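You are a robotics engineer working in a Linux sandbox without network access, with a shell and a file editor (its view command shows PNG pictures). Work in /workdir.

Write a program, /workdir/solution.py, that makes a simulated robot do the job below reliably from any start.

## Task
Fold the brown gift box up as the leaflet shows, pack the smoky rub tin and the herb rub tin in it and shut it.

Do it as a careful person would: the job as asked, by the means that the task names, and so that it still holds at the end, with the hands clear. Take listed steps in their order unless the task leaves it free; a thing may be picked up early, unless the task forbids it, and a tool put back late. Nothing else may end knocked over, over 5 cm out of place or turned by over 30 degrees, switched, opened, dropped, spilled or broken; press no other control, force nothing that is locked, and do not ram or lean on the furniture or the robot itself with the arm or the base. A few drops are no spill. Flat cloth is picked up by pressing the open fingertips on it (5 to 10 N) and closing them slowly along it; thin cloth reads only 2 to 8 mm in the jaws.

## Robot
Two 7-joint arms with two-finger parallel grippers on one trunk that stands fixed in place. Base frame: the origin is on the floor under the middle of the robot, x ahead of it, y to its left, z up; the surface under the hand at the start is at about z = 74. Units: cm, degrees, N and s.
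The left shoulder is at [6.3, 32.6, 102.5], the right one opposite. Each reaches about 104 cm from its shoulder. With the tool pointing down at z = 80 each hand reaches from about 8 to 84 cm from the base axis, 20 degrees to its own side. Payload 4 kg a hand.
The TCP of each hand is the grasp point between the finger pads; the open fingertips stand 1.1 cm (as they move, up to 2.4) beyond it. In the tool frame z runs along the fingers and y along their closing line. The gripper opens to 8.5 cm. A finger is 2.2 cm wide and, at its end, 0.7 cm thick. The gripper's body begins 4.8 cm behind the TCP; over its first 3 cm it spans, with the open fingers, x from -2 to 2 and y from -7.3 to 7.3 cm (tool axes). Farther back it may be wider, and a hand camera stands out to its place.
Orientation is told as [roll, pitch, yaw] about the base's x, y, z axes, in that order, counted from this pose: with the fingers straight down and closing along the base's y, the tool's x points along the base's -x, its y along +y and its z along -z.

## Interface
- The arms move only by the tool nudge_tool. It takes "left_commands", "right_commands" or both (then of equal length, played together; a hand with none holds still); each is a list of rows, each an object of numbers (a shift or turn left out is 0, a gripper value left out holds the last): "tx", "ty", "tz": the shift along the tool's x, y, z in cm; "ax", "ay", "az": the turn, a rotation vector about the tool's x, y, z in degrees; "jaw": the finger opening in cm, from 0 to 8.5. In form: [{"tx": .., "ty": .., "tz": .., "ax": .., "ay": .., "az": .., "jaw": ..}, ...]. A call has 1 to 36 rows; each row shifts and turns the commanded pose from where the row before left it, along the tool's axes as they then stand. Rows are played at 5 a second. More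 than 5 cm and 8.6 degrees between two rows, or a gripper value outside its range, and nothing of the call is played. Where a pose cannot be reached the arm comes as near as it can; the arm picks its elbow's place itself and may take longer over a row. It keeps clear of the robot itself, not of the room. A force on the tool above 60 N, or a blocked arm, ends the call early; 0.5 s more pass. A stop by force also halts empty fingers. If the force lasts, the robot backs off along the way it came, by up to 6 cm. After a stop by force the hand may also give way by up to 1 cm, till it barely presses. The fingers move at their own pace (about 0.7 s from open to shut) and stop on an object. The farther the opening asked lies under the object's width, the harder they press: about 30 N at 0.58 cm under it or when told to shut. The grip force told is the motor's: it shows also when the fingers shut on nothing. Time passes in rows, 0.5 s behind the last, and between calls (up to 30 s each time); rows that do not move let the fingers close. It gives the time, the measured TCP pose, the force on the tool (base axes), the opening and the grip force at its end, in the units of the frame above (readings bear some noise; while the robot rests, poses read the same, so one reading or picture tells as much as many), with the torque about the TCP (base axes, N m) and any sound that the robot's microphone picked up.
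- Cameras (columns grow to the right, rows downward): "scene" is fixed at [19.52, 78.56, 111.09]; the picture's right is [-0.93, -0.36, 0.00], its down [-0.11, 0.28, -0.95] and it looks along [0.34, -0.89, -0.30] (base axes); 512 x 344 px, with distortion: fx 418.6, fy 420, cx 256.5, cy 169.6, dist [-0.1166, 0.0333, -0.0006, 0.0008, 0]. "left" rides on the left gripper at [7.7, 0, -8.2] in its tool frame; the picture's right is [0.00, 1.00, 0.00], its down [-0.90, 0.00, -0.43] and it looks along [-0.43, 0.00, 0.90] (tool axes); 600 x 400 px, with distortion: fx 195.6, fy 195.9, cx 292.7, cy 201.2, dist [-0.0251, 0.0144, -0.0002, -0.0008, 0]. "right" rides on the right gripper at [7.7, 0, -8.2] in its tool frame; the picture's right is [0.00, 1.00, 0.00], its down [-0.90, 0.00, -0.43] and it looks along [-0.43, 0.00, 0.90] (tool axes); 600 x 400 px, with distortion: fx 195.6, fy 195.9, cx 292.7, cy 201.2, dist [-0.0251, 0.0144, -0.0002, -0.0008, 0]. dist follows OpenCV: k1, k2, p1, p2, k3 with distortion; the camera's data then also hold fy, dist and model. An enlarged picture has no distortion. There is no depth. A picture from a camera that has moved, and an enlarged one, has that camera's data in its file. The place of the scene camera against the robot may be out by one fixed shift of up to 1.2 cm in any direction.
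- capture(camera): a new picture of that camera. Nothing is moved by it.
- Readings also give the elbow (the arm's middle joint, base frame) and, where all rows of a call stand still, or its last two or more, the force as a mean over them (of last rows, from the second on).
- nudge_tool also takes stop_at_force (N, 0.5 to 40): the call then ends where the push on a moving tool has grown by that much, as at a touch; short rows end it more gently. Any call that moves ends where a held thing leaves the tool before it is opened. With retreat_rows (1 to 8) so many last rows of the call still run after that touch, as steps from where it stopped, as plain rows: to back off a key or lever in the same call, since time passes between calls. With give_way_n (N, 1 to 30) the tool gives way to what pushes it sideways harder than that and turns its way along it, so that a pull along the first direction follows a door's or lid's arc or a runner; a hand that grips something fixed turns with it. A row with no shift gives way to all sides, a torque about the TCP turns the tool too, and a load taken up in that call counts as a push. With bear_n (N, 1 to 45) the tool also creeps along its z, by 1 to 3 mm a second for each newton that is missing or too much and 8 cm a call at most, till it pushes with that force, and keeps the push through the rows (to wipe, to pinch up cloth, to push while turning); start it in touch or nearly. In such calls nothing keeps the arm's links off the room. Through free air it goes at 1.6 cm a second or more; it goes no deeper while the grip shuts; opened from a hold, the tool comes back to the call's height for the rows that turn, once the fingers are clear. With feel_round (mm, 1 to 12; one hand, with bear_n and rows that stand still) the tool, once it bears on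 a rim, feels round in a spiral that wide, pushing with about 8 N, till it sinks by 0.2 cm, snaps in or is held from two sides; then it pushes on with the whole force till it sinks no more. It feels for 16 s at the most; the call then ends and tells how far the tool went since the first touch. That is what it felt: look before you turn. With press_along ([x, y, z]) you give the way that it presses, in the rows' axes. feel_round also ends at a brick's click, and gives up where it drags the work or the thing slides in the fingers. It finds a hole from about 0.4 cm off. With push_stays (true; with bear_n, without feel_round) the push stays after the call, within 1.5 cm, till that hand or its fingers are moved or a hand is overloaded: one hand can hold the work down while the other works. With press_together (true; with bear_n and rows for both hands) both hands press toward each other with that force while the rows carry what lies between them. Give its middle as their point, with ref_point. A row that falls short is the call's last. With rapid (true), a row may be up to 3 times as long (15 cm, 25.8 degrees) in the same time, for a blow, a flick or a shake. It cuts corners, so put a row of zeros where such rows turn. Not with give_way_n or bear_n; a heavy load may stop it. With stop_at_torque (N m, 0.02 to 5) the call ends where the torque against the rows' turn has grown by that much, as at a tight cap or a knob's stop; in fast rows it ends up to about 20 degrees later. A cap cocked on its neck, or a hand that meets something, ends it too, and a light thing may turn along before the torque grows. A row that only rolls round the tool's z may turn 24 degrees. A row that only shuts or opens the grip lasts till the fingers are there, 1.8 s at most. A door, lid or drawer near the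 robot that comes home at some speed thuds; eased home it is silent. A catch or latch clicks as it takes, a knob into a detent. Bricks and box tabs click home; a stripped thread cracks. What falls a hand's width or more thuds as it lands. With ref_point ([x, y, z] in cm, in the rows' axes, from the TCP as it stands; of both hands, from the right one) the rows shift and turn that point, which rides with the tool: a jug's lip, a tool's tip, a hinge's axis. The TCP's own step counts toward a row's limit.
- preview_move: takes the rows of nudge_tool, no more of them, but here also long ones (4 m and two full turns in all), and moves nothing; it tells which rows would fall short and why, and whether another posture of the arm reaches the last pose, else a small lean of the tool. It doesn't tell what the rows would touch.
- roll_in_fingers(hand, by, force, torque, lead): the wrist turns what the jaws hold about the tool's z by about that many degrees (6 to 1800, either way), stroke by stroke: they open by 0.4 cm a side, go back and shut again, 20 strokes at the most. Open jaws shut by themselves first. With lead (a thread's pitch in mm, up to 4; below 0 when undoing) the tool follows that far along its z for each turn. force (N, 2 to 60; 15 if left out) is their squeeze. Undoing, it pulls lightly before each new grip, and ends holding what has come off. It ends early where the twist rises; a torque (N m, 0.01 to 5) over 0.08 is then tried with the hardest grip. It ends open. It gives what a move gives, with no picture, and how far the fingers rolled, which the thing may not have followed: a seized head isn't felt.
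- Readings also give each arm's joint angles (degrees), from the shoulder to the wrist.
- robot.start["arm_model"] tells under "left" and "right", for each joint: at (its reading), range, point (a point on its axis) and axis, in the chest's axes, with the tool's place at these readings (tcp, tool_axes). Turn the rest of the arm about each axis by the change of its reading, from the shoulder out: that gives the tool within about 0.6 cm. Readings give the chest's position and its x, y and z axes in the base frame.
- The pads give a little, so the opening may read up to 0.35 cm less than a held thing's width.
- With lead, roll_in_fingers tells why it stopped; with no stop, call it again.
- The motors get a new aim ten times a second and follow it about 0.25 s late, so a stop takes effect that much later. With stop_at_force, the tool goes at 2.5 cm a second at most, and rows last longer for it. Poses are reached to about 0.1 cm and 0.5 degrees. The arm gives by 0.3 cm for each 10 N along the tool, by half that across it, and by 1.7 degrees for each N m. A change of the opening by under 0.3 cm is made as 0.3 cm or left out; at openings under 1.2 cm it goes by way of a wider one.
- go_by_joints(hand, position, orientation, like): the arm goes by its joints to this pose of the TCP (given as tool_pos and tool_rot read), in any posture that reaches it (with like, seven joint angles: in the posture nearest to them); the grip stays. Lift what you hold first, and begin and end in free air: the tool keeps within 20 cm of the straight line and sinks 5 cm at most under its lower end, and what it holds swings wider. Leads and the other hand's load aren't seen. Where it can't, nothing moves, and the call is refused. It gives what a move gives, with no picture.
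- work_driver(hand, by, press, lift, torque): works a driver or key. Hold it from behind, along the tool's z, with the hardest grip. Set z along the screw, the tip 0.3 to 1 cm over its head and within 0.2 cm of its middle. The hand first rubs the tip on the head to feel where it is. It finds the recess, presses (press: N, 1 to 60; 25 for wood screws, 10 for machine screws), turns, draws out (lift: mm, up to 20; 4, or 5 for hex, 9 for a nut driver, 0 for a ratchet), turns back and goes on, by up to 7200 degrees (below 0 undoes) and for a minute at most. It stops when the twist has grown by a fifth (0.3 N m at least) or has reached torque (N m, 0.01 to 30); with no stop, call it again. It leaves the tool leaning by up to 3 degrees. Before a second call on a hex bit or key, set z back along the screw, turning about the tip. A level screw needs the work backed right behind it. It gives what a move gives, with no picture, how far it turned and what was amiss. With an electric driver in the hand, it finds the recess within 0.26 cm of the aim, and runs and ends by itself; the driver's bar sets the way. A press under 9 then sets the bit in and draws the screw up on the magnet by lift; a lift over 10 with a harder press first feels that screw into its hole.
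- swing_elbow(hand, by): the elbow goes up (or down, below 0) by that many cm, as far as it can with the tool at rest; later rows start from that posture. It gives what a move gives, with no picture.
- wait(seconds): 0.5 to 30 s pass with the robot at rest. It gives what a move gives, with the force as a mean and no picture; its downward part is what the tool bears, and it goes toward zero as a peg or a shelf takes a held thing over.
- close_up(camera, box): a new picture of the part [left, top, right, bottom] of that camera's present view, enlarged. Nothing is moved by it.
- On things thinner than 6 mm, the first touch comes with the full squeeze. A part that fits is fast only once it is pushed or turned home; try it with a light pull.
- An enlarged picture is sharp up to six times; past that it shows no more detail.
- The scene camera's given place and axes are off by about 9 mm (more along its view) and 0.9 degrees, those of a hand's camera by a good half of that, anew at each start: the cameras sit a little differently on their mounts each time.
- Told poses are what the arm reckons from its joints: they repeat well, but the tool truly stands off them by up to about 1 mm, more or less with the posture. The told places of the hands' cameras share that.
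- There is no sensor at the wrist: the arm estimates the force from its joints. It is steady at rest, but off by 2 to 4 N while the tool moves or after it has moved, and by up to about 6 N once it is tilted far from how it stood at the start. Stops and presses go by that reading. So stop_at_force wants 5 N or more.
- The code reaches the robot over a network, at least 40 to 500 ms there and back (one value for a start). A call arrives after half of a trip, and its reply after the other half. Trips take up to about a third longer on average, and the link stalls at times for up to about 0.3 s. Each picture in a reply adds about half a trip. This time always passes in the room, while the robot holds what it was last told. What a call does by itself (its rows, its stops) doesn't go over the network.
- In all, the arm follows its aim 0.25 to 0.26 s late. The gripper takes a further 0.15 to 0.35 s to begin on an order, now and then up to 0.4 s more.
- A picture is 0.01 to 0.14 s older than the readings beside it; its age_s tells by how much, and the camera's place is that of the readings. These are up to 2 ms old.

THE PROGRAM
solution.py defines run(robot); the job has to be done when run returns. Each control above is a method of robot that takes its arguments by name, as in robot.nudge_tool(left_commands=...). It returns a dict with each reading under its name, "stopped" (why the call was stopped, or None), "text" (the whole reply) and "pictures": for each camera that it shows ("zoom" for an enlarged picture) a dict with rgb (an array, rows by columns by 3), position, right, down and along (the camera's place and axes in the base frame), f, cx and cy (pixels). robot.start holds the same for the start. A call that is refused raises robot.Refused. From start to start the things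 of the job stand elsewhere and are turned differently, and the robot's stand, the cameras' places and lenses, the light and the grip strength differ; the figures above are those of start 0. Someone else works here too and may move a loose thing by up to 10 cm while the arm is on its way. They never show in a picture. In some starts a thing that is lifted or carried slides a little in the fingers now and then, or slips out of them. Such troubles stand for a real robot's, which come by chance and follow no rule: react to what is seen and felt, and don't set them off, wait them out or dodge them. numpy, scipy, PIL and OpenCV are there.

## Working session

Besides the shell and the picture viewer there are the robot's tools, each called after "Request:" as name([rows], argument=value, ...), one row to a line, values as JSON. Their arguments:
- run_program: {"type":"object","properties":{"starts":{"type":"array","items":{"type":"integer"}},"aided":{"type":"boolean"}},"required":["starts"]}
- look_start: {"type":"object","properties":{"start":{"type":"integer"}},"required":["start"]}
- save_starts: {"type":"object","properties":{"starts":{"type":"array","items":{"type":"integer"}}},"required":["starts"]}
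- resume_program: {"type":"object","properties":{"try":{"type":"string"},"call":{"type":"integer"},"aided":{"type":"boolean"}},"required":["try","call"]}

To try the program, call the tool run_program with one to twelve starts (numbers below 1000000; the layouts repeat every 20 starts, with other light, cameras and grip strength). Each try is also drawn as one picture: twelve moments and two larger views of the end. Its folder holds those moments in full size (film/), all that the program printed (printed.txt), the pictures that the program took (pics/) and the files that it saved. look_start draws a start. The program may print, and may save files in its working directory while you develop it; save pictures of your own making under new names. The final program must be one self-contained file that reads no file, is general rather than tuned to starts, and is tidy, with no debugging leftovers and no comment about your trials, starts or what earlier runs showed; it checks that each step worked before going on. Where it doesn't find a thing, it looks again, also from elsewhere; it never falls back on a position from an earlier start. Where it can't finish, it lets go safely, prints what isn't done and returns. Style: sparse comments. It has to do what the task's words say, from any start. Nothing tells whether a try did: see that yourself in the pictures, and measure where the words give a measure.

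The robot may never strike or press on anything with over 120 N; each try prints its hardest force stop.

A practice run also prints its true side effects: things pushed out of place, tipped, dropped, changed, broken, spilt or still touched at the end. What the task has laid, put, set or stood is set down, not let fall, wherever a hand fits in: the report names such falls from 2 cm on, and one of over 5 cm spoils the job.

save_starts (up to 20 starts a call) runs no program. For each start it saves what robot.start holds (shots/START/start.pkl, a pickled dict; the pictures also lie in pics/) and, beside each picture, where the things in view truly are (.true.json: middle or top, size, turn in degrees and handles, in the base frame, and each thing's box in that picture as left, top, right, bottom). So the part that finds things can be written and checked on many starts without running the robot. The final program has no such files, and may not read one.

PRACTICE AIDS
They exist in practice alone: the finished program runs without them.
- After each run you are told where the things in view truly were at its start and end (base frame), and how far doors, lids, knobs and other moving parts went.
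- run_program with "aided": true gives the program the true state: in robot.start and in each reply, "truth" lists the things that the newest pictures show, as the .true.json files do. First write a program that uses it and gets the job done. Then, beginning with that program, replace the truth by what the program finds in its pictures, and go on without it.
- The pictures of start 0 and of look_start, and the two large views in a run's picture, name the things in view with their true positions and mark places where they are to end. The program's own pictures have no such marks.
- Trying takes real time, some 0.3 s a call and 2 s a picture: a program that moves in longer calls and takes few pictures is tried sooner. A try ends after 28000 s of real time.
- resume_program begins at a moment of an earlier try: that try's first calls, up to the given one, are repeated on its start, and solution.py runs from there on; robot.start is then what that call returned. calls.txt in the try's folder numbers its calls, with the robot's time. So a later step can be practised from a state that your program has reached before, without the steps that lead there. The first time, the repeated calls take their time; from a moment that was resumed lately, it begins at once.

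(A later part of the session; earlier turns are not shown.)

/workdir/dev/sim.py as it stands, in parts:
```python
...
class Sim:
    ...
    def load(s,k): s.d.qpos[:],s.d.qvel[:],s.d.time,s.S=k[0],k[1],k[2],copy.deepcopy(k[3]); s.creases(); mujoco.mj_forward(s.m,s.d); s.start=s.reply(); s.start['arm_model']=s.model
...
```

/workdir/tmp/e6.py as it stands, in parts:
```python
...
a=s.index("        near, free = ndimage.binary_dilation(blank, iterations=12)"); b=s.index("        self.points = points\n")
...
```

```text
truly, at the start (base frame, cm): brown gift box middle [43.1, -1.8, 74.1], turned 179.0 degrees; smoky rub tin middle [55.9, 13.4, 75.2], turned 132.0 degrees; brown gift box inside top [43.1, -2.2, 74.3], turned 179.0 degrees; herb rub tin middle [40.1, -45.0, 75.2], turned -117.0 degrees; brown gift box left front ear middle [53.5, 5.7, 74.1], turned to -0.0 degrees (shut 90.0, open 0.0); brown gift box front wall middle [43.2, 6.0, 74.1], turned to 0.0 degrees (shut 90.0, open 0.0); brown gift box left outer wall middle [54.2, -2.1, 74.1], turned to -0.0 degrees (shut 90.0, open 0.0); brown gift box left wall top middle [57.3, -2.1, 74.1], turned to -0.0 degrees (shut 90.0, open 0.0); brown gift box left inner wall middle [60.3, -2.2, 74.1], turned to -0.0 degrees (shut 90.0, open 0.0); brown gift box tuck flap middle [42.6, -24.8, 74.1], turned to -0.0 degrees (shut 90.0, open 0.0); brown gift box left back ear middle [53.2, -9.8, 74.1], turned to 0.0 degrees (shut 90.0, open 0.0); brown gift box left lid wing middle [52.0, -17.7, 74.1], turned to 0.0 degrees (shut 90.0, open 0.0); brown gift box lid middle [42.8, -17.5, 74.1], turned to -0.0 degrees (shut 90.0, open 0.0); brown gift box right front ear middle [33.0, 6.1, 74.1], turned to -0.0 degrees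 (shut 90.0, open 0.0); brown gift box back wall middle [42.9, -9.8, 74.1], turned to -0.0 degrees (shut 90.0, open 0.0); brown gift box right lid wing middle [33.6, -17.4, 74.1], turned to 0.0 degrees (shut 90.0, open 0.0)
truly, at the end (base frame, cm): brown gift box right wall top middle [51.6, -26.4, 79.7], turned to 82.0 degrees (shut 90.0, open 0.0); brown gift box right lid wing middle [51.1, -25.8, 77.4], turned to 89.2 degrees (shut 90.0, open 0.0); brown gift box right inner wall middle [51.4, -26.2, 77.1], turned to 97.1 degrees (shut 90.0, open 0.0); brown gift box right outer wall middle [51.9, -26.6, 76.9], turned to 89.5 degrees (shut 90.0, open 0.0); brown gift box lid middle [45.8, -20.9, 79.4], turned to 91.5 degrees (shut 90.0, open 0.0); brown gift box front wall middle [42.2, -24.7, 76.9], turned to 89.3 degrees (shut 90.0, open 0.0); brown gift box tuck flap middle [42.4, -24.5, 76.8], turned to 88.0 degrees (shut 90.0, open 0.0); brown gift box left wall top middle [39.9, -15.5, 79.7], turned to 80.3 degrees (shut 90.0, open 0.0); brown gift box left lid wing middle [40.6, -15.9, 77.4], turned to 88.9 degrees (shut 90.0, open 0.0); brown gift box back wall middle [49.3, -17.2, 76.9], turned to 91.2 degrees (shut 90.0, open 0.0); brown gift box left inner wall middle [40.2, -15.7, 77.1], turned to 98.9 degrees (shut 90.0, open 0.0); brown gift box left outer wall middle [39.7, -15.2, 76.9], turned to 89.6 degrees (shut 90.0, open 0.0); gift box leaflet middle [85.0, -22.5, 87.3], turned -95.0 degrees
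truly, parts that move: brown gift box left front ear turns from 90 (shut) to 0 (open) degrees: -0 at the start, -0.1 to 163.5 on the way, 89.4 at the end; brown gift box front wall turns from 90 (shut) to 0 (open) degrees: 0 at the start, 0 to 123.4 on the way, 89.3 at the end; brown gift box left outer wall turns from 90 (shut) to 0 (open) degrees: -0 at the start, -0 to 90.5 on the way, 89.6 at the end; brown gift box left wall top turns from 90 (shut) to 0 (open) degrees: -0 at the start, -0 to 99 on the way, 80.3 at the end; brown gift box left inner wall turns from 90 (shut) to 0 (open) degrees: -0 at the start, -0 to 109.6 on the way, 98.9 at the end; brown gift box tuck flap turns from 90 (shut) to 0 (open) degrees: -0 at the start, -3.9 to 113.1 on the way, 88 at the end; brown gift box left back ear turns from 90 (shut) to 0 (open) degrees: 0 at the start, -78.8 to 154.4 on the way, 89.5 at the end; brown gift box left lid wing turns from 90 (shut) to 0 (open) degrees: 0 at the start, 0 to 171.4 on the way, 88.9 at the end

start 210: the program ran to its end; ended at 982 s after 380 calls; force stops 0; side effects: none; picture: runs/048_start210/film.png
truly, at the start (base frame, cm): brown gift box middle [43.7, -10.2, 74.1], turned -110.0 degrees; smoky rub tin middle [55.2, 18.1, 75.2], turned -141.0 degrees; brown gift box inside top [44.0, -10.3, 74.3], turned -110.0 degrees; herb rub tin middle [38.4, -33.7, 75.2], turned 175.0 degrees; brown gift box left inner wall middle [49.6, 5.9, 74.1], turned to -0.0 degrees (shut 90.0, open 0.0); brown gift box left wall top middle [48.5, 3.1, 74.1], turned to -0.0 degrees (shut 90.0, open 0.0); brown gift box right lid wing middle [55.2, -24.2, 74.1], turned to 0.0 degrees (shut 90.0, open 0.0); brown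 gift box left outer wall middle [47.5, 0.2, 74.1], turned to -0.0 degrees (shut 90.0, open 0.0); brown gift box right back ear middle [47.4, -22.5, 74.1], turned to 0.0 degrees (shut 90.0, open 0.0); brown gift box left back ear middle [54.5, -3.3, 74.1], turned to 0.0 degrees (shut 90.0, open 0.0); brown gift box left front ear middle [39.9, 2.1, 74.1], turned to -0.0 degrees (shut 90.0, open 0.0); brown gift box right inner wall middle [37.7, -26.3, 74.1], turned to -0.0 degrees (shut 90.0, open 0.0); brown gift box right wall top middle [38.8, -23.5, 74.1], turned to -0.0 degrees (shut 90.0, open 0.0); brown gift box right outer wall middle [39.8, -20.6, 74.1], turned to -0.0 degrees (shut 90.0, open 0.0); gift box leaflet middle [77.9, -0.1, 87.3], turned -83.0 degrees; brown gift box left lid wing middle [61.6, -7.0, 74.1], turned to 0.0 degrees (shut 90.0, open 0.0)
truly, at the end (base frame, cm): brown gift box right wall top middle [51.7, -26.4, 79.7], turned to 85.7 degrees (shut 90.0, open 0.0); brown gift box right lid wing middle [51.2, -25.8, 77.4], turned to 88.9 degrees (shut 90.0, open 0.0); brown gift box right outer wall middle [51.9, -26.6, 76.9], turned to 89.5 degrees (shut 90.0, open 0.0); brown gift box right inner wall middle [51.4, -26.1, 77.0], turned to 93.5 degrees (shut 90.0, open 0.0); brown gift box lid middle [46.0, -20.8, 79.4], turned to 91.3 degrees (shut 90.0, open 0.0); brown gift box front wall middle [42.3, -24.5, 76.9], turned to 89.2 degrees (shut 90.0, open 0.0); brown gift box tuck flap middle [42.5, -24.3, 76.8], turned to 88.2 degrees (shut 90.0, open 0.0); brown gift box left wall top middle [40.2, -15.2, 79.7], turned to 82.5 degrees (shut 90.0, open 0.0); brown gift box left lid wing middle [40.8, -15.7, 77.4], turned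 to 88.9 degrees (shut 90.0, open 0.0); brown gift box back wall middle [49.5, -17.1, 76.9], turned to 91.3 degrees (shut 90.0, open 0.0); brown gift box left outer wall middle [39.9, -15.0, 76.9], turned to 89.5 degrees (shut 90.0, open 0.0); brown gift box left inner wall middle [40.4, -15.5, 77.1], turned to 96.7 degrees (shut 90.0, open 0.0); gift box leaflet middle [77.9, -0.1, 87.3], turned -83.0 degrees
truly, parts that move: brown gift box left inner wall turns from 90 (shut) to 0 (open) degrees: -0 at the start, -0 to 110.1 on the way, 96.7 at the end; brown gift box left wall top turns from 90 (shut) to 0 (open) degrees: -0 at the start, -0 to 98.9 on the way, 82.5 at the end; brown gift box right lid wing turns from 90 (shut) to 0 (open) degrees: 0 at the start, 0 to 168.2 on the way, 88.9 at the end; brown gift box left outer wall turns from 90 (shut) to 0 (open) degrees: -0 at the start, -0 to 90.4 on the way, 89.5 at the end; brown gift box right back ear turns from 90 (shut) to 0 (open) degrees: 0 at the start, -78.8 to 158.7 on the way, 89.5 at the end; brown gift box left back ear turns from 90 (shut) to 0 (open) degrees: 0 at the start, -78.8 to 147.4 on the way, 89.5 at the end; brown gift box left front ear turns from 90 (shut) to 0 (open) degrees: -0 at the start, -0.2 to 161 on the way, 89.4 at the end; brown gift box right inner wall turns from 90 (shut) to 0 (open) degrees: -0 at the start, -0 to 109.1 on the way, 93.5 at the end

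start 211: the program ran to its end; ended at 1121 s after 401 calls; force stops 0; side effects: none; picture: runs/048_start211/film.png
truly, at the start (base frame, cm): brown gift box middle [41.8, -0.5, 74.1], turned -92.0 degrees; smoky rub tin middle [57.6, 23.5, 75.2], turned -143.0 degrees; brown gift box inside top [42.2, -0.5, 74.3], turned -92.0 degrees; herb rub tin middle [62.5, -29.0, 75.2], turned 69.0 degrees; brown gift box right inner wall middle [41.3, -17.6, 74.1], turned to -0.0 degrees (shut 90.0, open 0.0); brown gift box right wall top middle [41.4, -14.6, 74.1], turned to -0.0 degrees (shut 90.0, open 0.0); brown gift box right back ear middle [49.3, -10.9, 74.1], turned to 0.0 degrees (shut 90.0, open 0.0); brown gift box right outer wall middle [41.5, -11.6, 74.1], turned to -0.0 degrees (shut 90.0, open 0.0); brown gift box right lid wing middle [57.2, -10.2, 74.1], turned to 0.0 degrees (shut 90.0, open 0.0); brown gift box left inner wall middle [42.4, 16.7, 74.1], turned to -0.0 degrees (shut 90.0, open 0.0); brown gift box left wall top middle [42.3, 13.7, 74.1], turned to -0.0 degrees (shut 90.0, open 0.0); brown gift box left back ear middle [49.9, 9.5, 74.1], turned to 0.0 degrees (shut 90.0, open 0.0); brown gift box left outer wall middle [42.2, 10.6, 74.1], turned to -0.0 degrees (shut 90.0, open 0.0); brown gift box right front ear middle [33.7, -10.4, 74.1], turned to -0.0 degrees (shut 90.0, open 0.0); brown gift box left lid wing middle [57.8, 8.2, 74.1], turned to 0.0 degrees (shut 90.0, open 0.0); brown gift box back wall middle [49.7, -0.7, 74.1], turned to -0.0 degrees (shut 90.0, open 0.0)
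truly, at the end (base frame, cm): brown gift box right wall top middle [51.3, -26.7, 79.7], turned to 81.1 degrees (shut 90.0, open 0.0); brown gift box right lid wing middle [50.8, -26.1, 77.4], turned to 89.7 degrees (shut 90.0, open 0.0); brown gift box right inner wall middle [51.1, -26.4, 77.1], turned to 98.0 degrees (shut 90.0, open 0.0); brown gift box right outer wall middle [51.6, -26.9, 76.9], turned to 89.6 degrees (shut 90.0, open 0.0); brown gift box lid middle [45.5, -21.1, 79.4], turned to 91.5 degrees (shut 90.0, open 0.0); brown gift box front wall middle [41.9, -24.9, 76.9], turned to 89.3 degrees (shut 90.0, open 0.0); brown gift box tuck flap middle [42.2, -24.7, 76.8], turned to 88.0 degrees (shut 90.0, open 0.0); brown gift box left wall top middle [39.7, -15.6, 79.7], turned to 83.3 degrees (shut 90.0, open 0.0); brown gift box left lid wing middle [40.4, -16.1, 77.4], turned to 90.0 degrees (shut 90.0, open 0.0); brown gift box back wall middle [49.0, -17.5, 76.9], turned to 91.2 degrees (shut 90.0, open 0.0); brown gift box left outer wall middle [39.5, -15.4, 76.9], turned to 89.5 degrees (shut 90.0, open 0.0); brown gift box left inner wall middle [40.0, -15.9, 77.1], turned to 95.9 degrees (shut 90.0, open 0.0)
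truly, parts that move: brown gift box right inner wall turns from 90 (shut) to 0 (open) degrees: -0 at the start, -0.1 to 112.2 on the way, 98 at the end; brown gift box right wall top turns from 90 (shut) to 0 (open) degrees: -0 at the start, -0.1 to 90.3 on the way, 81.1 at the end; brown gift box right back ear turns from 90 (shut) to 0 (open) degrees: 0 at the start, -78.8 to 152.8 on the way, 89.5 at the end; brown gift box right outer wall turns from 90 (shut) to 0 (open) degrees: -0 at the start, -0 to 90.6 on the way, 89.6 at the end; brown gift box right lid wing turns from 90 (shut) to 0 (open) degrees: 0 at the start, 0 to 171.2 on the way, 89.7 at the end; brown gift box left inner wall turns from 90 (shut) to 0 (open) degrees: -0 at the start, -0 to 110.9 on the way, 95.9 at the end; brown gift box left wall top turns from 90 (shut) to 0 (open) degrees: -0 at the start, -0 to 99 on the way, 83.3 at the end; brown gift box left back ear turns from 90 (shut) to 0 (open) degrees: 0 at the start, -78.8 to 162.1 on the way, 89.5 at the end
Trying again: the card is not in the left hand
Trying again: the herb rub tin is not in the fingers

start 213: the program ran to its end; ended at 879 s after 374 calls; force stops 0; side effects: none; picture: runs/048_start213/film.png
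truly, at the start (base frame, cm): brown gift box middle [37.8, 0.3, 74.1], turned -161.0 degrees; smoky rub tin middle [37.7, 16.8, 75.2], turned -68.0 degrees; brown gift box inside top [37.9, -0.1, 74.3], turned -161.0 degrees; herb rub tin middle [29.2, -41.2, 75.2], turned -3.0 degrees; brown gift box left front ear middle [44.9, 10.9, 74.1], turned to -0.0 degrees (shut 90.0, open 0.0); brown gift box tuck flap middle [45.3, -21.5, 74.1], turned to -0.0 degrees (shut 90.0, open 0.0); brown gift box left outer wall middle [48.2, 3.9, 74.1], turned to -0.0 degrees (shut 90.0, open 0.0); brown gift box front wall middle [35.2, 7.7, 74.1], turned to 0.0 degrees (shut 90.0, open 0.0); brown gift box left wall top middle [51.2, 4.9, 74.1], turned to -0.0 degrees (shut 90.0, open 0.0); brown gift box left inner wall middle [54.0, 5.9, 74.1], turned to -0.0 degrees (shut 90.0, open 0.0); brown gift box lid middle [42.9, -14.5, 74.1], turned to -0.0 degrees (shut 90.0, open 0.0); brown gift box right lid wing middle [34.2, -17.6, 74.1], turned to 0.0 degrees (shut 90.0, open 0.0); brown gift box left back ear middle [50.0, -3.7, 74.1], turned to 0.0 degrees (shut 90.0, open 0.0); brown gift box left lid wing middle [51.6, -11.6, 74.1], turned to 0.0 degrees (shut 90.0, open 0.0); brown gift box right front ear middle [25.6, 4.3, 74.1], turned to -0.0 degrees (shut 90.0, open 0.0); brown gift box back wall middle [40.3, -7.2, 74.1], turned to -0.0 degrees (shut 90.0, open 0.0)
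truly, at the end (base frame, cm): brown gift box right wall top middle [51.5, -18.3, 79.7], turned to 84.4 degrees (shut 90.0, open 0.0); brown gift box right lid wing middle [51.0, -17.7, 77.4], turned to 88.9 degrees (shut 90.0, open 0.0); brown gift box right outer wall middle [51.8, -18.5, 76.9], turned to 89.5 degrees (shut 90.0, open 0.0); brown gift box right inner wall middle [51.3, -18.0, 77.0], turned to 94.8 degrees (shut 90.0, open 0.0); brown gift box lid middle [45.8, -12.7, 79.4], turned to 91.3 degrees (shut 90.0, open 0.0); brown gift box left wall top middle [40.0, -7.2, 79.7], turned to 82.3 degrees (shut 90.0, open 0.0); brown gift box front wall middle [42.2, -16.5, 76.9], turned to 89.1 degrees (shut 90.0, open 0.0); brown gift box tuck flap middle [42.4, -16.2, 76.8], turned to 88.2 degrees (shut 90.0, open 0.0); brown gift box left lid wing middle [40.6, -7.7, 77.4], turned to 88.9 degrees (shut 90.0, open 0.0); brown gift box back wall middle [49.3, -9.1, 76.9], turned to 91.4 degrees (shut 90.0, open 0.0); brown gift box left inner wall middle [40.3, -7.4, 77.1], turned to 96.9 degrees (shut 90.0, open 0.0); brown gift box left outer wall middle [39.8, -6.9, 76.9], turned to 89.5 degrees (shut 90.0, open 0.0); gift box leaflet middle [71.9, -4.0, 87.3], turned -93.0 degrees
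truly, parts that move: brown gift box left front ear turns from 90 (shut) to 0 (open) degrees: -0 at the start, -0 to 157.4 on the way, 89.4 at the end; brown gift box tuck flap turns from 90 (shut) to 0 (open) degrees: -0 at the start, -3.1 to 112.3 on the way, 88.2 at the end; brown gift box left outer wall turns from 90 (shut) to 0 (open) degrees: -0 at the start, -0 to 90.5 on the way, 89.5 at the end; brown gift box front wall turns from 90 (shut) to 0 (open) degrees: 0 at the start, 0 to 123.4 on the way, 89.1 at the end; brown gift box left wall top turns from 90 (shut) to 0 (open) degrees: -0 at the start, -0 to 98.7 on the way, 82.3 at the end; brown gift box left inner wall turns from 90 (shut) to 0 (open) degrees: -0 at the start, -0 to 105.1 on the way, 96.9 at the end; brown gift box lid turns from 90 (shut) to 0 (open) degrees: -0 at the start, -66.9 to 91.3 on the way, 91.3 at the end; brown gift box right lid wing turns from 90 (shut) to 0 (open) degrees: 0 at the start, 0 to 172 on the way, 88.9 at the end
```

```bash
cd /workdir && cat > tmp/m3.py <<'E'
import sys,glob,json,cv2,numpy as np
ims=[]
for d in sys.argv[1:]:
    pics=sorted(p for p in glob.glob(d+'/pics/*_left.png'))
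    top=[p for p in pics if json.load(open(p[:-3]+'json'))['along'][2]<-0.97]
    row=[]
    for p in (top[-3],top[-1]):
        im=cv2.imread(p)[40:240,190:430]; cv2.putText(im,d[-3:],(3,15),0,0.5,(0,0,255),2); row.append(im)
    ims.append(np.hstack(row))
while len(ims)%3: ims.append(ims[0]*0)
cv2.imwrite('tmp/a.png',np.vstack([np.hstack(ims[i:i+3]) for i in range(0,len(ims),3)]))
E
python3 tmp/m3.py runs/048_*; cat runs/048_*/printed.txt | cut -c1-200 | grep -v truly | head -20
```

```text
Trying again: the smoky rub tin is not where it was
Trying again: the herb rub tin is not in the fingers
Trying again: the card is not in the left hand
Trying again: the herb rub tin is not in the fingers
```

View /workdir/tmp/a.png

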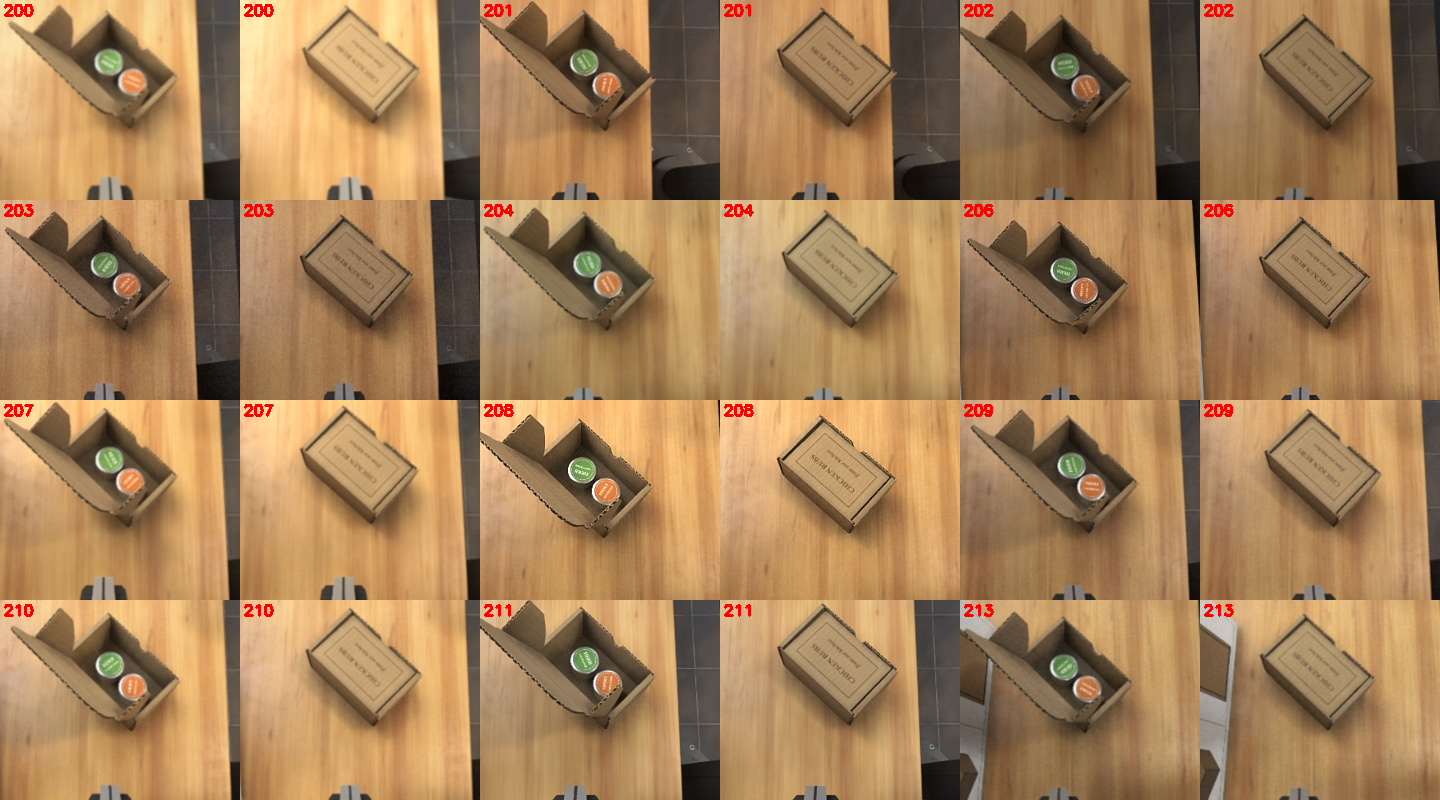

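```bash
cd /workdir; md5sum solution.py
```

```text
0f3a94ca5d5ddc3108c7aae92ad999db  solution.py
```

Request:
run_program(starts=[205,212,214,215,216,217,218,219,222,229,231,233])

```text
start 205: the program ran to its end; ended at 893 s after 359 calls; force stops 0; side effects: none; picture: runs/049_start205/film.png
truly, at the start (base frame, cm): brown gift box middle [35.3, 3.8, 74.1], turned -72.0 degrees; smoky rub tin middle [34.3, 26.9, 75.2], turned 144.0 degrees; brown gift box inside top [35.7, 3.9, 74.3], turned -72.0 degrees; herb rub tin middle [34.3, -27.9, 75.2], turned 106.0 degrees; brown gift box right inner wall middle [40.5, -12.6, 74.1], turned to -0.0 degrees (shut 90.0, open 0.0); brown gift box right wall top middle [39.5, -9.7, 74.1], turned to -0.0 degrees (shut 90.0, open 0.0); brown gift box right back ear middle [45.8, -3.6, 74.1], turned to 0.0 degrees (shut 90.0, open 0.0); brown gift box right outer wall middle [38.6, -6.8, 74.1], turned to -0.0 degrees (shut 90.0, open 0.0); brown gift box right lid wing middle [53.0, -0.3, 74.1], turned to 0.0 degrees (shut 90.0, open 0.0); brown gift box left lid wing middle [47.5, 17.3, 74.1], turned to 0.0 degrees (shut 90.0, open 0.0); brown gift box right front ear middle [31.0, -8.3, 74.1], turned to -0.0 degrees (shut 90.0, open 0.0); brown gift box left back ear middle [39.6, 15.9, 74.1], turned to 0.0 degrees (shut 90.0, open 0.0); gift box leaflet middle [78.6, -1.7, 87.3], turned -79.0 degrees; brown gift box back wall middle [42.8, 6.2, 74.1], turned to -0.0 degrees (shut 90.0, open 0.0); brown gift box lid middle [50.2, 8.5, 74.1], turned to -0.0 degrees (shut 90.0, open 0.0); brown gift box tuck flap middle [57.2, 10.7, 74.1], turned to -0.0 degrees (shut 90.0, open 0.0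)
truly, at the end (base frame, cm): brown gift box right wall top middle [52.0, -26.3, 79.7], turned to 80.8 degrees (shut 90.0, open 0.0); brown gift box right lid wing middle [51.5, -25.7, 77.4], turned to 88.9 degrees (shut 90.0, open 0.0); brown gift box right inner wall middle [51.7, -26.0, 77.1], turned to 98.3 degrees (shut 90.0, open 0.0); brown gift box right outer wall middle [52.3, -26.5, 76.9], turned to 89.6 degrees (shut 90.0, open 0.0); brown gift box lid middle [46.3, -20.7, 79.4], turned to 91.3 degrees (shut 90.0, open 0.0); brown gift box front wall middle [42.6, -24.4, 76.9], turned to 89.1 degrees (shut 90.0, open 0.0); brown gift box left wall top middle [40.5, -15.1, 79.7], turned to 82.3 degrees (shut 90.0, open 0.0); brown gift box tuck flap middle [42.9, -24.2, 76.8], turned to 88.2 degrees (shut 90.0, open 0.0); brown gift box left lid wing middle [41.1, -15.6, 77.4], turned to 88.9 degrees (shut 90.0, open 0.0); brown gift box left outer wall middle [40.3, -14.9, 76.9], turned to 89.5 degrees (shut 90.0, open 0.0); brown gift box left inner wall middle [40.8, -15.4, 77.1], turned to 96.9 degrees (shut 90.0, open 0.0); brown gift box back wall middle [49.8, -17.0, 76.9], turned to 91.4 degrees (shut 90.0, open 0.0); gift box leaflet middle [78.6, -1.7, 87.3], turned -79.0 degrees
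truly, parts that move: brown gift box right inner wall turns from 90 (shut) to 0 (open) degrees: -0 at the start, -0 to 111 on the way, 98.3 at the end; brown gift box right wall top turns from 90 (shut) to 0 (open) degrees: -0 at the start, -0 to 91.5 on the way, 80.8 at the end; brown gift box right back ear turns from 90 (shut) to 0 (open) degrees: 0 at the start, -78.8 to 158.9 on the way, 89.5 at the end; brown gift box right outer wall turns from 90 (shut) to 0 (open) degrees: -0 at the start, -0 to 90.6 on the way, 89.6 at the end; brown gift box right lid wing turns from 90 (shut) to 0 (open) degrees: 0 at the start, 0 to 172 on the way, 88.9 at the end; brown gift box left lid wing turns from 90 (shut) to 0 (open) degrees: 0 at the start, 0 to 170.5 on the way, 88.9 at the end; brown gift box right front ear turns from 90 (shut) to 0 (open) degrees: -0 at the start, -0 to 157.3 on the way, 89.4 at the end; brown gift box left back ear turns from 90 (shut) to 0 (open) degrees: 0 at the start, -78.8 to 156.2 on the way, 89.5 at the end

start 212: the program ran to its end; ended at 1032 s after 398 calls; force stops 0; side effects: none; picture: runs/049_start212/film.png
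truly, at the start (base frame, cm): brown gift box middle [49.8, 5.1, 74.1], turned -15.0 degrees; smoky rub tin middle [44.5, 33.3, 75.2], turned -65.0 degrees; brown gift box inside top [49.9, 5.4, 74.3], turned -15.0 degrees; herb rub tin middle [43.2, -19.2, 75.2], turned 67.0 degrees; brown gift box left lid wing middle [44.8, 22.6, 74.1], turned to 0.0 degrees (shut 90.0, open 0.0); brown gift box front wall middle [47.8, -2.6, 74.1], turned to 0.0 degrees (shut 90.0, open 0.0); brown gift box lid middle [53.7, 20.2, 74.1], turned to -0.0 degrees (shut 90.0, open 0.0); brown gift box tuck flap middle [55.6, 27.3, 74.1], turned to -0.0 degrees (shut 90.0, open 0.0); brown gift box left front ear middle [37.9, 0.1, 74.1], turned to -0.0 degrees (shut 90.0, open 0.0); brown gift box left back ear middle [41.8, 15.1, 74.1], turned to 0.0 degrees (shut 90.0, open 0.0); brown gift box back wall middle [51.8, 12.7, 74.1], turned to -0.0 degrees (shut 90.0, open 0.0); brown gift box right front ear middle [57.7, -5.0, 74.1], turned to -0.0 degrees (shut 90.0, open 0.0); brown gift box right lid wing middle [62.6, 17.9, 74.1], turned to 0.0 degrees (shut 90.0, open 0.0); brown gift box left outer wall middle [39.0, 7.9, 74.1], turned to -0.0 degrees (shut 90.0, open 0.0); brown gift box right back ear middle [61.6, 10.0, 74.1], turned to 0.0 degrees (shut 90.0, open 0.0); brown gift box right outer wall middle [60.5, 2.3, 74.1], turned to -0.0 degrees (shut 90.0, open 0.0)
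truly, at the end (base frame, cm): brown gift box right wall top middle [51.5, -26.3, 79.7], turned to 82.8 degrees (shut 90.0, open 0.0); brown gift box right lid wing middle [51.0, -25.7, 77.4], turned to 89.2 degrees (shut 90.0, open 0.0); brown gift box right outer wall middle [51.7, -26.5, 76.9], turned to 89.5 degrees (shut 90.0, open 0.0); brown gift box right inner wall middle [51.2, -26.0, 77.1], turned to 96.4 degrees (shut 90.0, open 0.0); brown gift box lid middle [45.6, -20.8, 79.4], turned to 91.5 degrees (shut 90.0, open 0.0); brown gift box front wall middle [42.1, -24.6, 76.9], turned to 89.3 degrees (shut 90.0, open 0.0); brown gift box tuck flap middle [42.3, -24.4, 76.8], turned to 88.0 degrees (shut 90.0, open 0.0); brown gift box left wall top middle [39.7, -15.4, 79.7], turned to 81.7 degrees (shut 90.0, open 0.0); brown gift box back wall middle [49.1, -17.1, 76.9], turned to 91.2 degrees (shut 90.0, open 0.0); brown gift box left lid wing middle [40.4, -15.8, 77.4], turned to 88.9 degrees (shut 90.0, open 0.0); brown gift box left inner wall middle [40.0, -15.6, 77.1], turned to 97.5 degrees (shut 90.0, open 0.0); brown gift box left outer wall middle [39.5, -15.1, 76.9], turned to 89.5 degrees (shut 90.0, open 0.0); gift box leaflet middle [80.9, 13.9, 87.3], turned -77.0 degrees
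truly, parts that move: brown gift box left lid wing turns from 90 (shut) to 0 (open) degrees: 0 at the start, 0 to 172 on the way, 88.9 at the end; brown gift box front wall turns from 90 (shut) to 0 (open) degrees: 0 at the start, 0 to 123.1 on the way, 89.3 at the end; brown gift box lid turns from 90 (shut) to 0 (open) degrees: -0 at the start, -67.3 to 91.5 on the way, 91.5 at the end; brown gift box tuck flap turns from 90 (shut) to 0 (open) degrees: -0 at the start, -3.5 to 113.6 on the way, 88 at the end; brown gift box left front ear turns from 90 (shut) to 0 (open) degrees: -0 at the start, -0 to 153 on the way, 89.4 at the end; brown gift box left back ear turns from 90 (shut) to 0 (open) degrees: 0 at the start, -78.8 to 159 on the way, 89.5 at the end; brown gift box back wall turns from 90 (shut) to 0 (open) degrees: -0 at the start, -0 to 164 on the way, 91.2 at the end; brown gift box right front ear turns from 90 (shut) to 0 (open) degrees: -0 at the start, -0.1 to 163.6 on the way, 89.4 at the end
Trying again: the herb rub tin is not in the fingers

start 214: the program ran to its end; ended at 1058 s after 386 calls; force stops 0; side effects: none; picture: runs/049_start214/film.png
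truly, at the start (base frame, cm): brown gift box middle [34.9, 15.3, 74.1], turned -124.0 degrees; smoky rub tin middle [27.2, 30.3, 75.2], turned 44.0 degrees; brown gift box inside top [35.2, 15.1, 74.3], turned -124.0 degrees; herb rub tin middle [38.5, -12.1, 75.2], turned 157.0 degrees; brown gift box right back ear middle [35.6, 2.5, 74.1], turned to 0.0 degrees (shut 90.0, open 0.0); brown gift box right lid wing middle [42.8, -1.1, 74.1], turned to 0.0 degrees (shut 90.0, open 0.0); brown gift box right outer wall middle [28.7, 6.1, 74.1], turned to -0.0 degrees (shut 90.0, open 0.0); brown gift box back wall middle [41.5, 10.9, 74.1], turned to -0.0 degrees (shut 90.0, open 0.0); brown gift box right wall top middle [27.0, 3.5, 74.1], turned to -0.0 degrees (shut 90.0, open 0.0); brown gift box lid middle [47.9, 6.5, 74.1], turned to -0.0 degrees (shut 90.0, open 0.0); brown gift box right inner wall middle [25.3, 1.0, 74.1], turned to -0.0 degrees (shut 90.0, open 0.0); brown gift box left inner wall middle [44.5, 29.5, 74.1], turned to -0.0 degrees (shut 90.0, open 0.0); brown gift box tuck flap middle [54.0, 2.4, 74.1], turned to -0.0 degrees (shut 90.0, open 0.0); brown gift box left wall top middle [42.8, 27.0, 74.1], turned to -0.0 degrees (shut 90.0, open 0.0); brown gift box right front ear middle [22.7, 11.1, 74.1], turned to -0.0 degrees (shut 90.0, open 0.0); brown gift box left front ear middle [34.2, 28.1, 74.1], turned to -0.0 degrees (shut 90.0, open 0.0)
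truly, at the end (base frame, cm): brown gift box right wall top middle [51.9, -22.4, 79.7], turned to 83.1 degrees (shut 90.0, open 0.0); brown gift box right lid wing middle [51.3, -21.8, 77.4], turned to 89.6 degrees (shut 90.0, open 0.0); brown gift box right outer wall middle [52.1, -22.6, 76.9], turned to 89.5 degrees (shut 90.0, open 0.0); brown gift box right inner wall middle [51.6, -22.1, 77.1], turned to 96.1 degrees (shut 90.0, open 0.0); brown gift box lid middle [46.0, -16.9, 79.4], turned to 91.3 degrees (shut 90.0, open 0.0); brown gift box front wall middle [42.5, -20.7, 76.9], turned to 89.1 degrees (shut 90.0, open 0.0); brown gift box tuck flap middle [42.7, -20.5, 76.8], turned to 88.2 degrees (shut 90.0, open 0.0); brown gift box left wall top middle [40.1, -11.4, 79.7], turned to 83.9 degrees (shut 90.0, open 0.0); brown gift box left lid wing middle [40.8, -11.9, 77.4], turned to 88.9 degrees (shut 90.0, open 0.0); brown gift box back wall middle [49.5, -13.2, 76.9], turned to 91.4 degrees (shut 90.0, open 0.0); brown gift box left outer wall middle [39.9, -11.2, 76.9], turned to 89.5 degrees (shut 90.0, open 0.0); brown gift box left inner wall middle [40.4, -11.7, 77.1], turned to 95.3 degrees (shut 90.0, open 0.0); gift box leaflet middle [77.2, -2.3, 87.3], turned -83.0 degrees
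truly, parts that move: brown gift box right back ear turns from 90 (shut) to 0 (open) degrees: 0 at the start, -78.8 to 163 on the way, 89.5 at the end; brown gift box right lid wing turns from 90 (shut) to 0 (open) degrees: 0 at the start, 0 to 172 on the way, 89.6 at the end; brown gift box right outer wall turns from 90 (shut) to 0 (open) degrees: -0 at the start, -0 to 90.4 on the way, 89.5 at the end; brown gift box back wall turns from 90 (shut) to 0 (open) degrees: -0 at the start, -0 to 164 on the way, 91.4 at the end; brown gift box right wall top turns from 90 (shut) to 0 (open) degrees: -0 at the start, -0 to 89.4 on the way, 83.1 at the end; brown gift box lid turns from 90 (shut) to 0 (open) degrees: -0 at the start, -67 to 91.3 on the way, 91.3 at the end; brown gift box right inner wall turns from 90 (shut) to 0 (open) degrees: -0 at the start, -0 to 109.7 on the way, 96.1 at the end; brown gift box left inner wall turns from 90 (shut) to 0 (open) degrees: -0 at the start, -0 to 109.3 on the way, 95.3 at the end

start 215: the program ran to its end; ended at 824 s after 340 calls; force stops 0; side effects: none; picture: runs/049_start215/film.png
truly, at the start (base frame, cm): brown gift box middle [56.6, 11.6, 74.1], turned -126.0 degrees; smoky rub tin middle [29.2, 16.6, 75.2], turned -115.0 degrees; brown gift box inside top [56.9, 11.4, 74.3], turned -126.0 degrees; herb rub tin middle [72.3, -23.8, 75.2], turned -10.0 degrees; brown gift box left front ear middle [56.4, 24.4, 74.1], turned to -0.0 degrees (shut 90.0, open 0.0); brown gift box front wall middle [50.2, 16.3, 74.1], turned to 0.0 degrees (shut 90.0, open 0.0); brown gift box right inner wall middle [46.4, -2.2, 74.1], turned to -0.0 degrees (shut 90.0, open 0.0); brown gift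 box right back ear middle [56.7, -1.2, 74.1], turned to 0.0 degrees (shut 90.0, open 0.0); brown gift box right lid wing middle [63.8, -5.1, 74.1], turned to 0.0 degrees (shut 90.0, open 0.0); brown gift box right wall top middle [48.2, 0.2, 74.1], turned to -0.0 degrees (shut 90.0, open 0.0); brown gift box right outer wall middle [50.0, 2.7, 74.1], turned to -0.0 degrees (shut 90.0, open 0.0); brown gift box left outer wall middle [63.2, 20.5, 74.1], turned to -0.0 degrees (shut 90.0, open 0.0); brown gift box left wall top middle [65.0, 23.0, 74.1], turned to -0.0 degrees (shut 90.0, open 0.0); brown gift box right front ear middle [44.3, 8.0, 74.1], turned to -0.0 degrees (shut 90.0, open 0.0); brown gift box left inner wall middle [66.8, 25.4, 74.1], turned to -0.0 degrees (shut 90.0, open 0.0); brown gift box left back ear middle [68.9, 15.2, 74.1], turned to 0.0 degrees (shut 90.0, open 0.0)
truly, at the end (base frame, cm): brown gift box left wall top middle [51.8, 26.4, 79.7], turned to 81.4 degrees (shut 90.0, open 0.0); brown gift box left lid wing middle [51.3, 25.8, 77.4], turned to 89.0 degrees (shut 90.0, open 0.0); brown gift box left inner wall middle [51.5, 26.2, 77.1], turned to 97.8 degrees (shut 90.0, open 0.0); brown gift box left outer wall middle [52.0, 26.7, 76.9], turned to 89.6 degrees (shut 90.0, open 0.0); brown gift box lid middle [46.0, 21.0, 79.4], turned to 91.5 degrees (shut 90.0, open 0.0); brown gift box front wall middle [42.4, 24.8, 76.9], turned to 89.3 degrees (shut 90.0, open 0.0); brown gift box tuck flap middle [42.6, 24.6, 76.8], turned to 88.0 degrees (shut 90.0, open 0.0); brown gift box right wall top middle [40.0, 15.5, 79.7], turned to 82.4 degrees (shut 90.0, open 0.0); brown gift box right lid wing middle [40.7, 16.0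, 77.4], turned to 88.9 degrees (shut 90.0, open 0.0); brown gift box back wall middle [49.4, 17.3, 76.9], turned to 91.2 degrees (shut 90.0, open 0.0); brown gift box right inner wall middle [40.3, 15.8, 77.1], turned to 96.8 degrees (shut 90.0, open 0.0); brown gift box right outer wall middle [39.8, 15.3, 76.9], turned to 89.5 degrees (shut 90.0, open 0.0); gift box leaflet middle [88.2, 28.8, 87.3], turned -45.0 degrees
truly, parts that move: brown gift box left front ear turns from 90 (shut) to 0 (open) degrees: -0 at the start, -0.1 to 159.3 on the way, 89.4 at the end; brown gift box front wall turns from 90 (shut) to 0 (open) degrees: 0 at the start, 0 to 123.6 on the way, 89.3 at the end; brown gift box right inner wall turns from 90 (shut) to 0 (open) degrees: -0 at the start, -0 to 110.1 on the way, 96.8 at the end; brown gift box right back ear turns from 90 (shut) to 0 (open) degrees: 0 at the start, -78.8 to 158.9 on the way, 89.5 at the end; brown gift box right lid wing turns from 90 (shut) to 0 (open) degrees: 0 at the start, 0 to 163.5 on the way, 88.9 at the end; brown gift box right wall top turns from 90 (shut) to 0 (open) degrees: -0 at the start, -0 to 94.5 on the way, 82.4 at the end; brown gift box right outer wall turns from 90 (shut) to 0 (open) degrees: -0 at the start, -0 to 90.3 on the way, 89.5 at the end; brown gift box left outer wall turns from 90 (shut) to 0 (open) degrees: -0 at the start, -0 to 90.5 on the way, 89.6 at the end

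start 216: the program ran to its end; ended at 979 s after 391 calls; force stops 0; side effects: none; picture: runs/049_start216/film.png
truly, at the start (base frame, cm): brown gift box middle [50.5, -6.4, 74.1], turned 146.0 degrees; smoky rub tin middle [39.7, 26.0, 75.2], turned 165.0 degrees; brown gift box inside top [50.3, -6.8, 74.3], turned 146.0 degrees; herb rub tin middle [36.9, -31.3, 75.2], turned 86.0 degrees; brown gift box right front ear middle [46.4, 5.7, 74.1], turned to -0.0 degrees (shut 90.0, open 0.0); brown gift box front wall middle [54.9, 0.0, 74.1], turned to 0.0 degrees (shut 90.0, open 0.0); brown gift box right outer wall middle [41.3, -0.2, 74.1], turned to -0.0 degrees (shut 90.0, open 0.0); brown gift box right wall top middle [38.8, 1.6, 74.1], turned to -0.0 degrees (shut 90.0, open 0.0); brown gift box left lid wing middle [49.2, -24.6, 74.1], turned to 0.0 degrees (shut 90.0, open 0.0); brown gift box right inner wall middle [36.3, 3.3, 74.1], turned to -0.0 degrees (shut 90.0, open 0.0); brown gift box left back ear middle [54.5, -18.6, 74.1], turned to 0.0 degrees (shut 90.0, open 0.0); brown gift box lid middle [41.6, -19.4, 74.1], turned to -0.0 degrees (shut 90.0, open 0.0); brown gift box left front ear middle [63.3, -5.8, 74.1], turned to -0.0 degrees (shut 90.0, open 0.0); brown gift box tuck flap middle [37.5, -25.4, 74.1], turned to -0.0 degrees (shut 90.0, open 0.0); brown gift box back wall middle [46.0, -13.0, 74.1], turned to -0.0 degrees (shut 90.0, open 0.0); brown gift box left outer wall middle [59.6, -12.7, 74.1], turned to -0.0 degrees (shut 90.0, open 0.0)
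truly, at the end (base frame, cm): brown gift box right wall top middle [51.5, -26.6, 79.7], turned to 82.0 degrees (shut 90.0, open 0.0); brown gift box right lid wing middle [51.0, -26.1, 77.4], turned to 88.9 degrees (shut 90.0, open 0.0); brown gift box right inner wall middle [51.2, -26.4, 77.1], turned to 97.2 degrees (shut 90.0, open 0.0); brown gift box right outer wall middle [51.7, -26.9, 76.9], turned to 89.5 degrees (shut 90.0, open 0.0); brown gift box lid middle [45.6, -21.2, 79.4], turned to 91.3 degrees (shut 90.0, open 0.0); brown gift box front wall middle [42.1, -25.0, 76.9], turned to 89.1 degrees (shut 90.0, open 0.0); brown gift box tuck flap middle [42.3, -24.8, 76.8], turned to 88.2 degrees (shut 90.0, open 0.0); brown gift box left wall top middle [39.7, -15.8, 79.7], turned to 81.9 degrees (shut 90.0, open 0.0); brown gift box left lid wing middle [40.3, -16.3, 77.4], turned to 88.9 degrees (shut 90.0, open 0.0); brown gift box back wall middle [49.0, -17.5, 76.9], turned to 91.3 degrees (shut 90.0, open 0.0); brown gift box left inner wall middle [40.0, -16.0, 77.1], turned to 97.3 degrees (shut 90.0, open 0.0); brown gift box left outer wall middle [39.4, -15.6, 76.9], turned to 89.5 degrees (shut 90.0, open 0.0)
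truly, parts that move: brown gift box right front ear turns from 90 (shut) to 0 (open) degrees: -0 at the start, -0.1 to 160.3 on the way, 89.4 at the end; brown gift box front wall turns from 90 (shut) to 0 (open) degrees: 0 at the start, 0 to 123.8 on the way, 89.1 at the end; brown gift box right outer wall turns from 90 (shut) to 0 (open) degrees: -0 at the start, -0 to 90.4 on the way, 89.5 at the end; brown gift box right wall top turns from 90 (shut) to 0 (open) degrees: -0 at the start, -0 to 93.9 on the way, 82 at the end; brown gift box left lid wing turns from 90 (shut) to 0 (open) degrees: 0 at the start, 0 to 171 on the way, 88.9 at the end; brown gift box right inner wall turns from 90 (shut) to 0 (open) degrees: -0 at the start, -0 to 111.4 on the way, 97.2 at the end; brown gift box left back ear turns from 90 (shut) to 0 (open) degrees: 0 at the start, -78.8 to 161.3 on the way, 89.5 at the end; brown gift box lid turns from 90 (shut) to 0 (open) degrees: -0 at the start, -66.7 to 91.3 on the way, 91.3 at the end
Trying again: the smoky rub tin is not in the fingers
Trying again: the smoky rub tin is not where it was

start 217: the program ran to its end; ended at 884 s after 378 calls; force stops 0; side effects: none; picture: runs/049_start217/film.png
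truly, at the start (base frame, cm): brown gift box middle [43.9, 5.0, 74.1], turned -88.0 degrees; smoky rub tin middle [46.5, 32.0, 75.2], turned -59.0 degrees; brown gift box inside top [44.3, 5.0, 74.3], turned -88.0 degrees; herb rub tin middle [39.4, -22.8, 75.2], turned -53.0 degrees; brown gift box left inner wall middle [43.3, 22.2, 74.1], turned to -0.0 degrees (shut 90.0, open 0.0); brown gift box left wall top middle [43.4, 19.2, 74.1], turned to -0.0 degrees (shut 90.0, open 0.0); brown gift box right inner wall middle [44.4, -12.2, 74.1], turned to -0.0 degrees (shut 90.0, open 0.0); brown gift box right wall top middle [44.3, -9.2, 74.1], turned to -0.0 degrees (shut 90.0, open 0.0); brown gift box left back ear middle [51.3, 15.5, 74.1], turned to 0.0 degrees (shut 90.0, open 0.0); brown gift box left outer wall middle [43.5, 16.1, 74.1], turned to -0.0 degrees (shut 90.0, open 0.0); brown gift box right outer wall middle [44.2, -6.1, 74.1], turned to -0.0 degrees (shut 90.0, open 0.0); brown gift box right front ear middle [36.4, -5.5, 74.1], turned to -0.0 degrees (shut 90.0, open 0.0); brown gift box left lid wing middle [59.3, 14.7, 74.1], turned to 0.0 degrees (shut 90.0, open 0.0); brown gift box right back ear middle [51.9, -5.0, 74.1], turned to 0.0 degrees (shut 90.0, open 0.0); brown gift box left front ear middle [35.8, 15.0, 74.1], turned to -0.0 degrees (shut 90.0, open 0.0); brown gift box right lid wing middle [59.8, -3.7, 74.1], turned to 0.0 degrees (shut 90.0, open 0.0)
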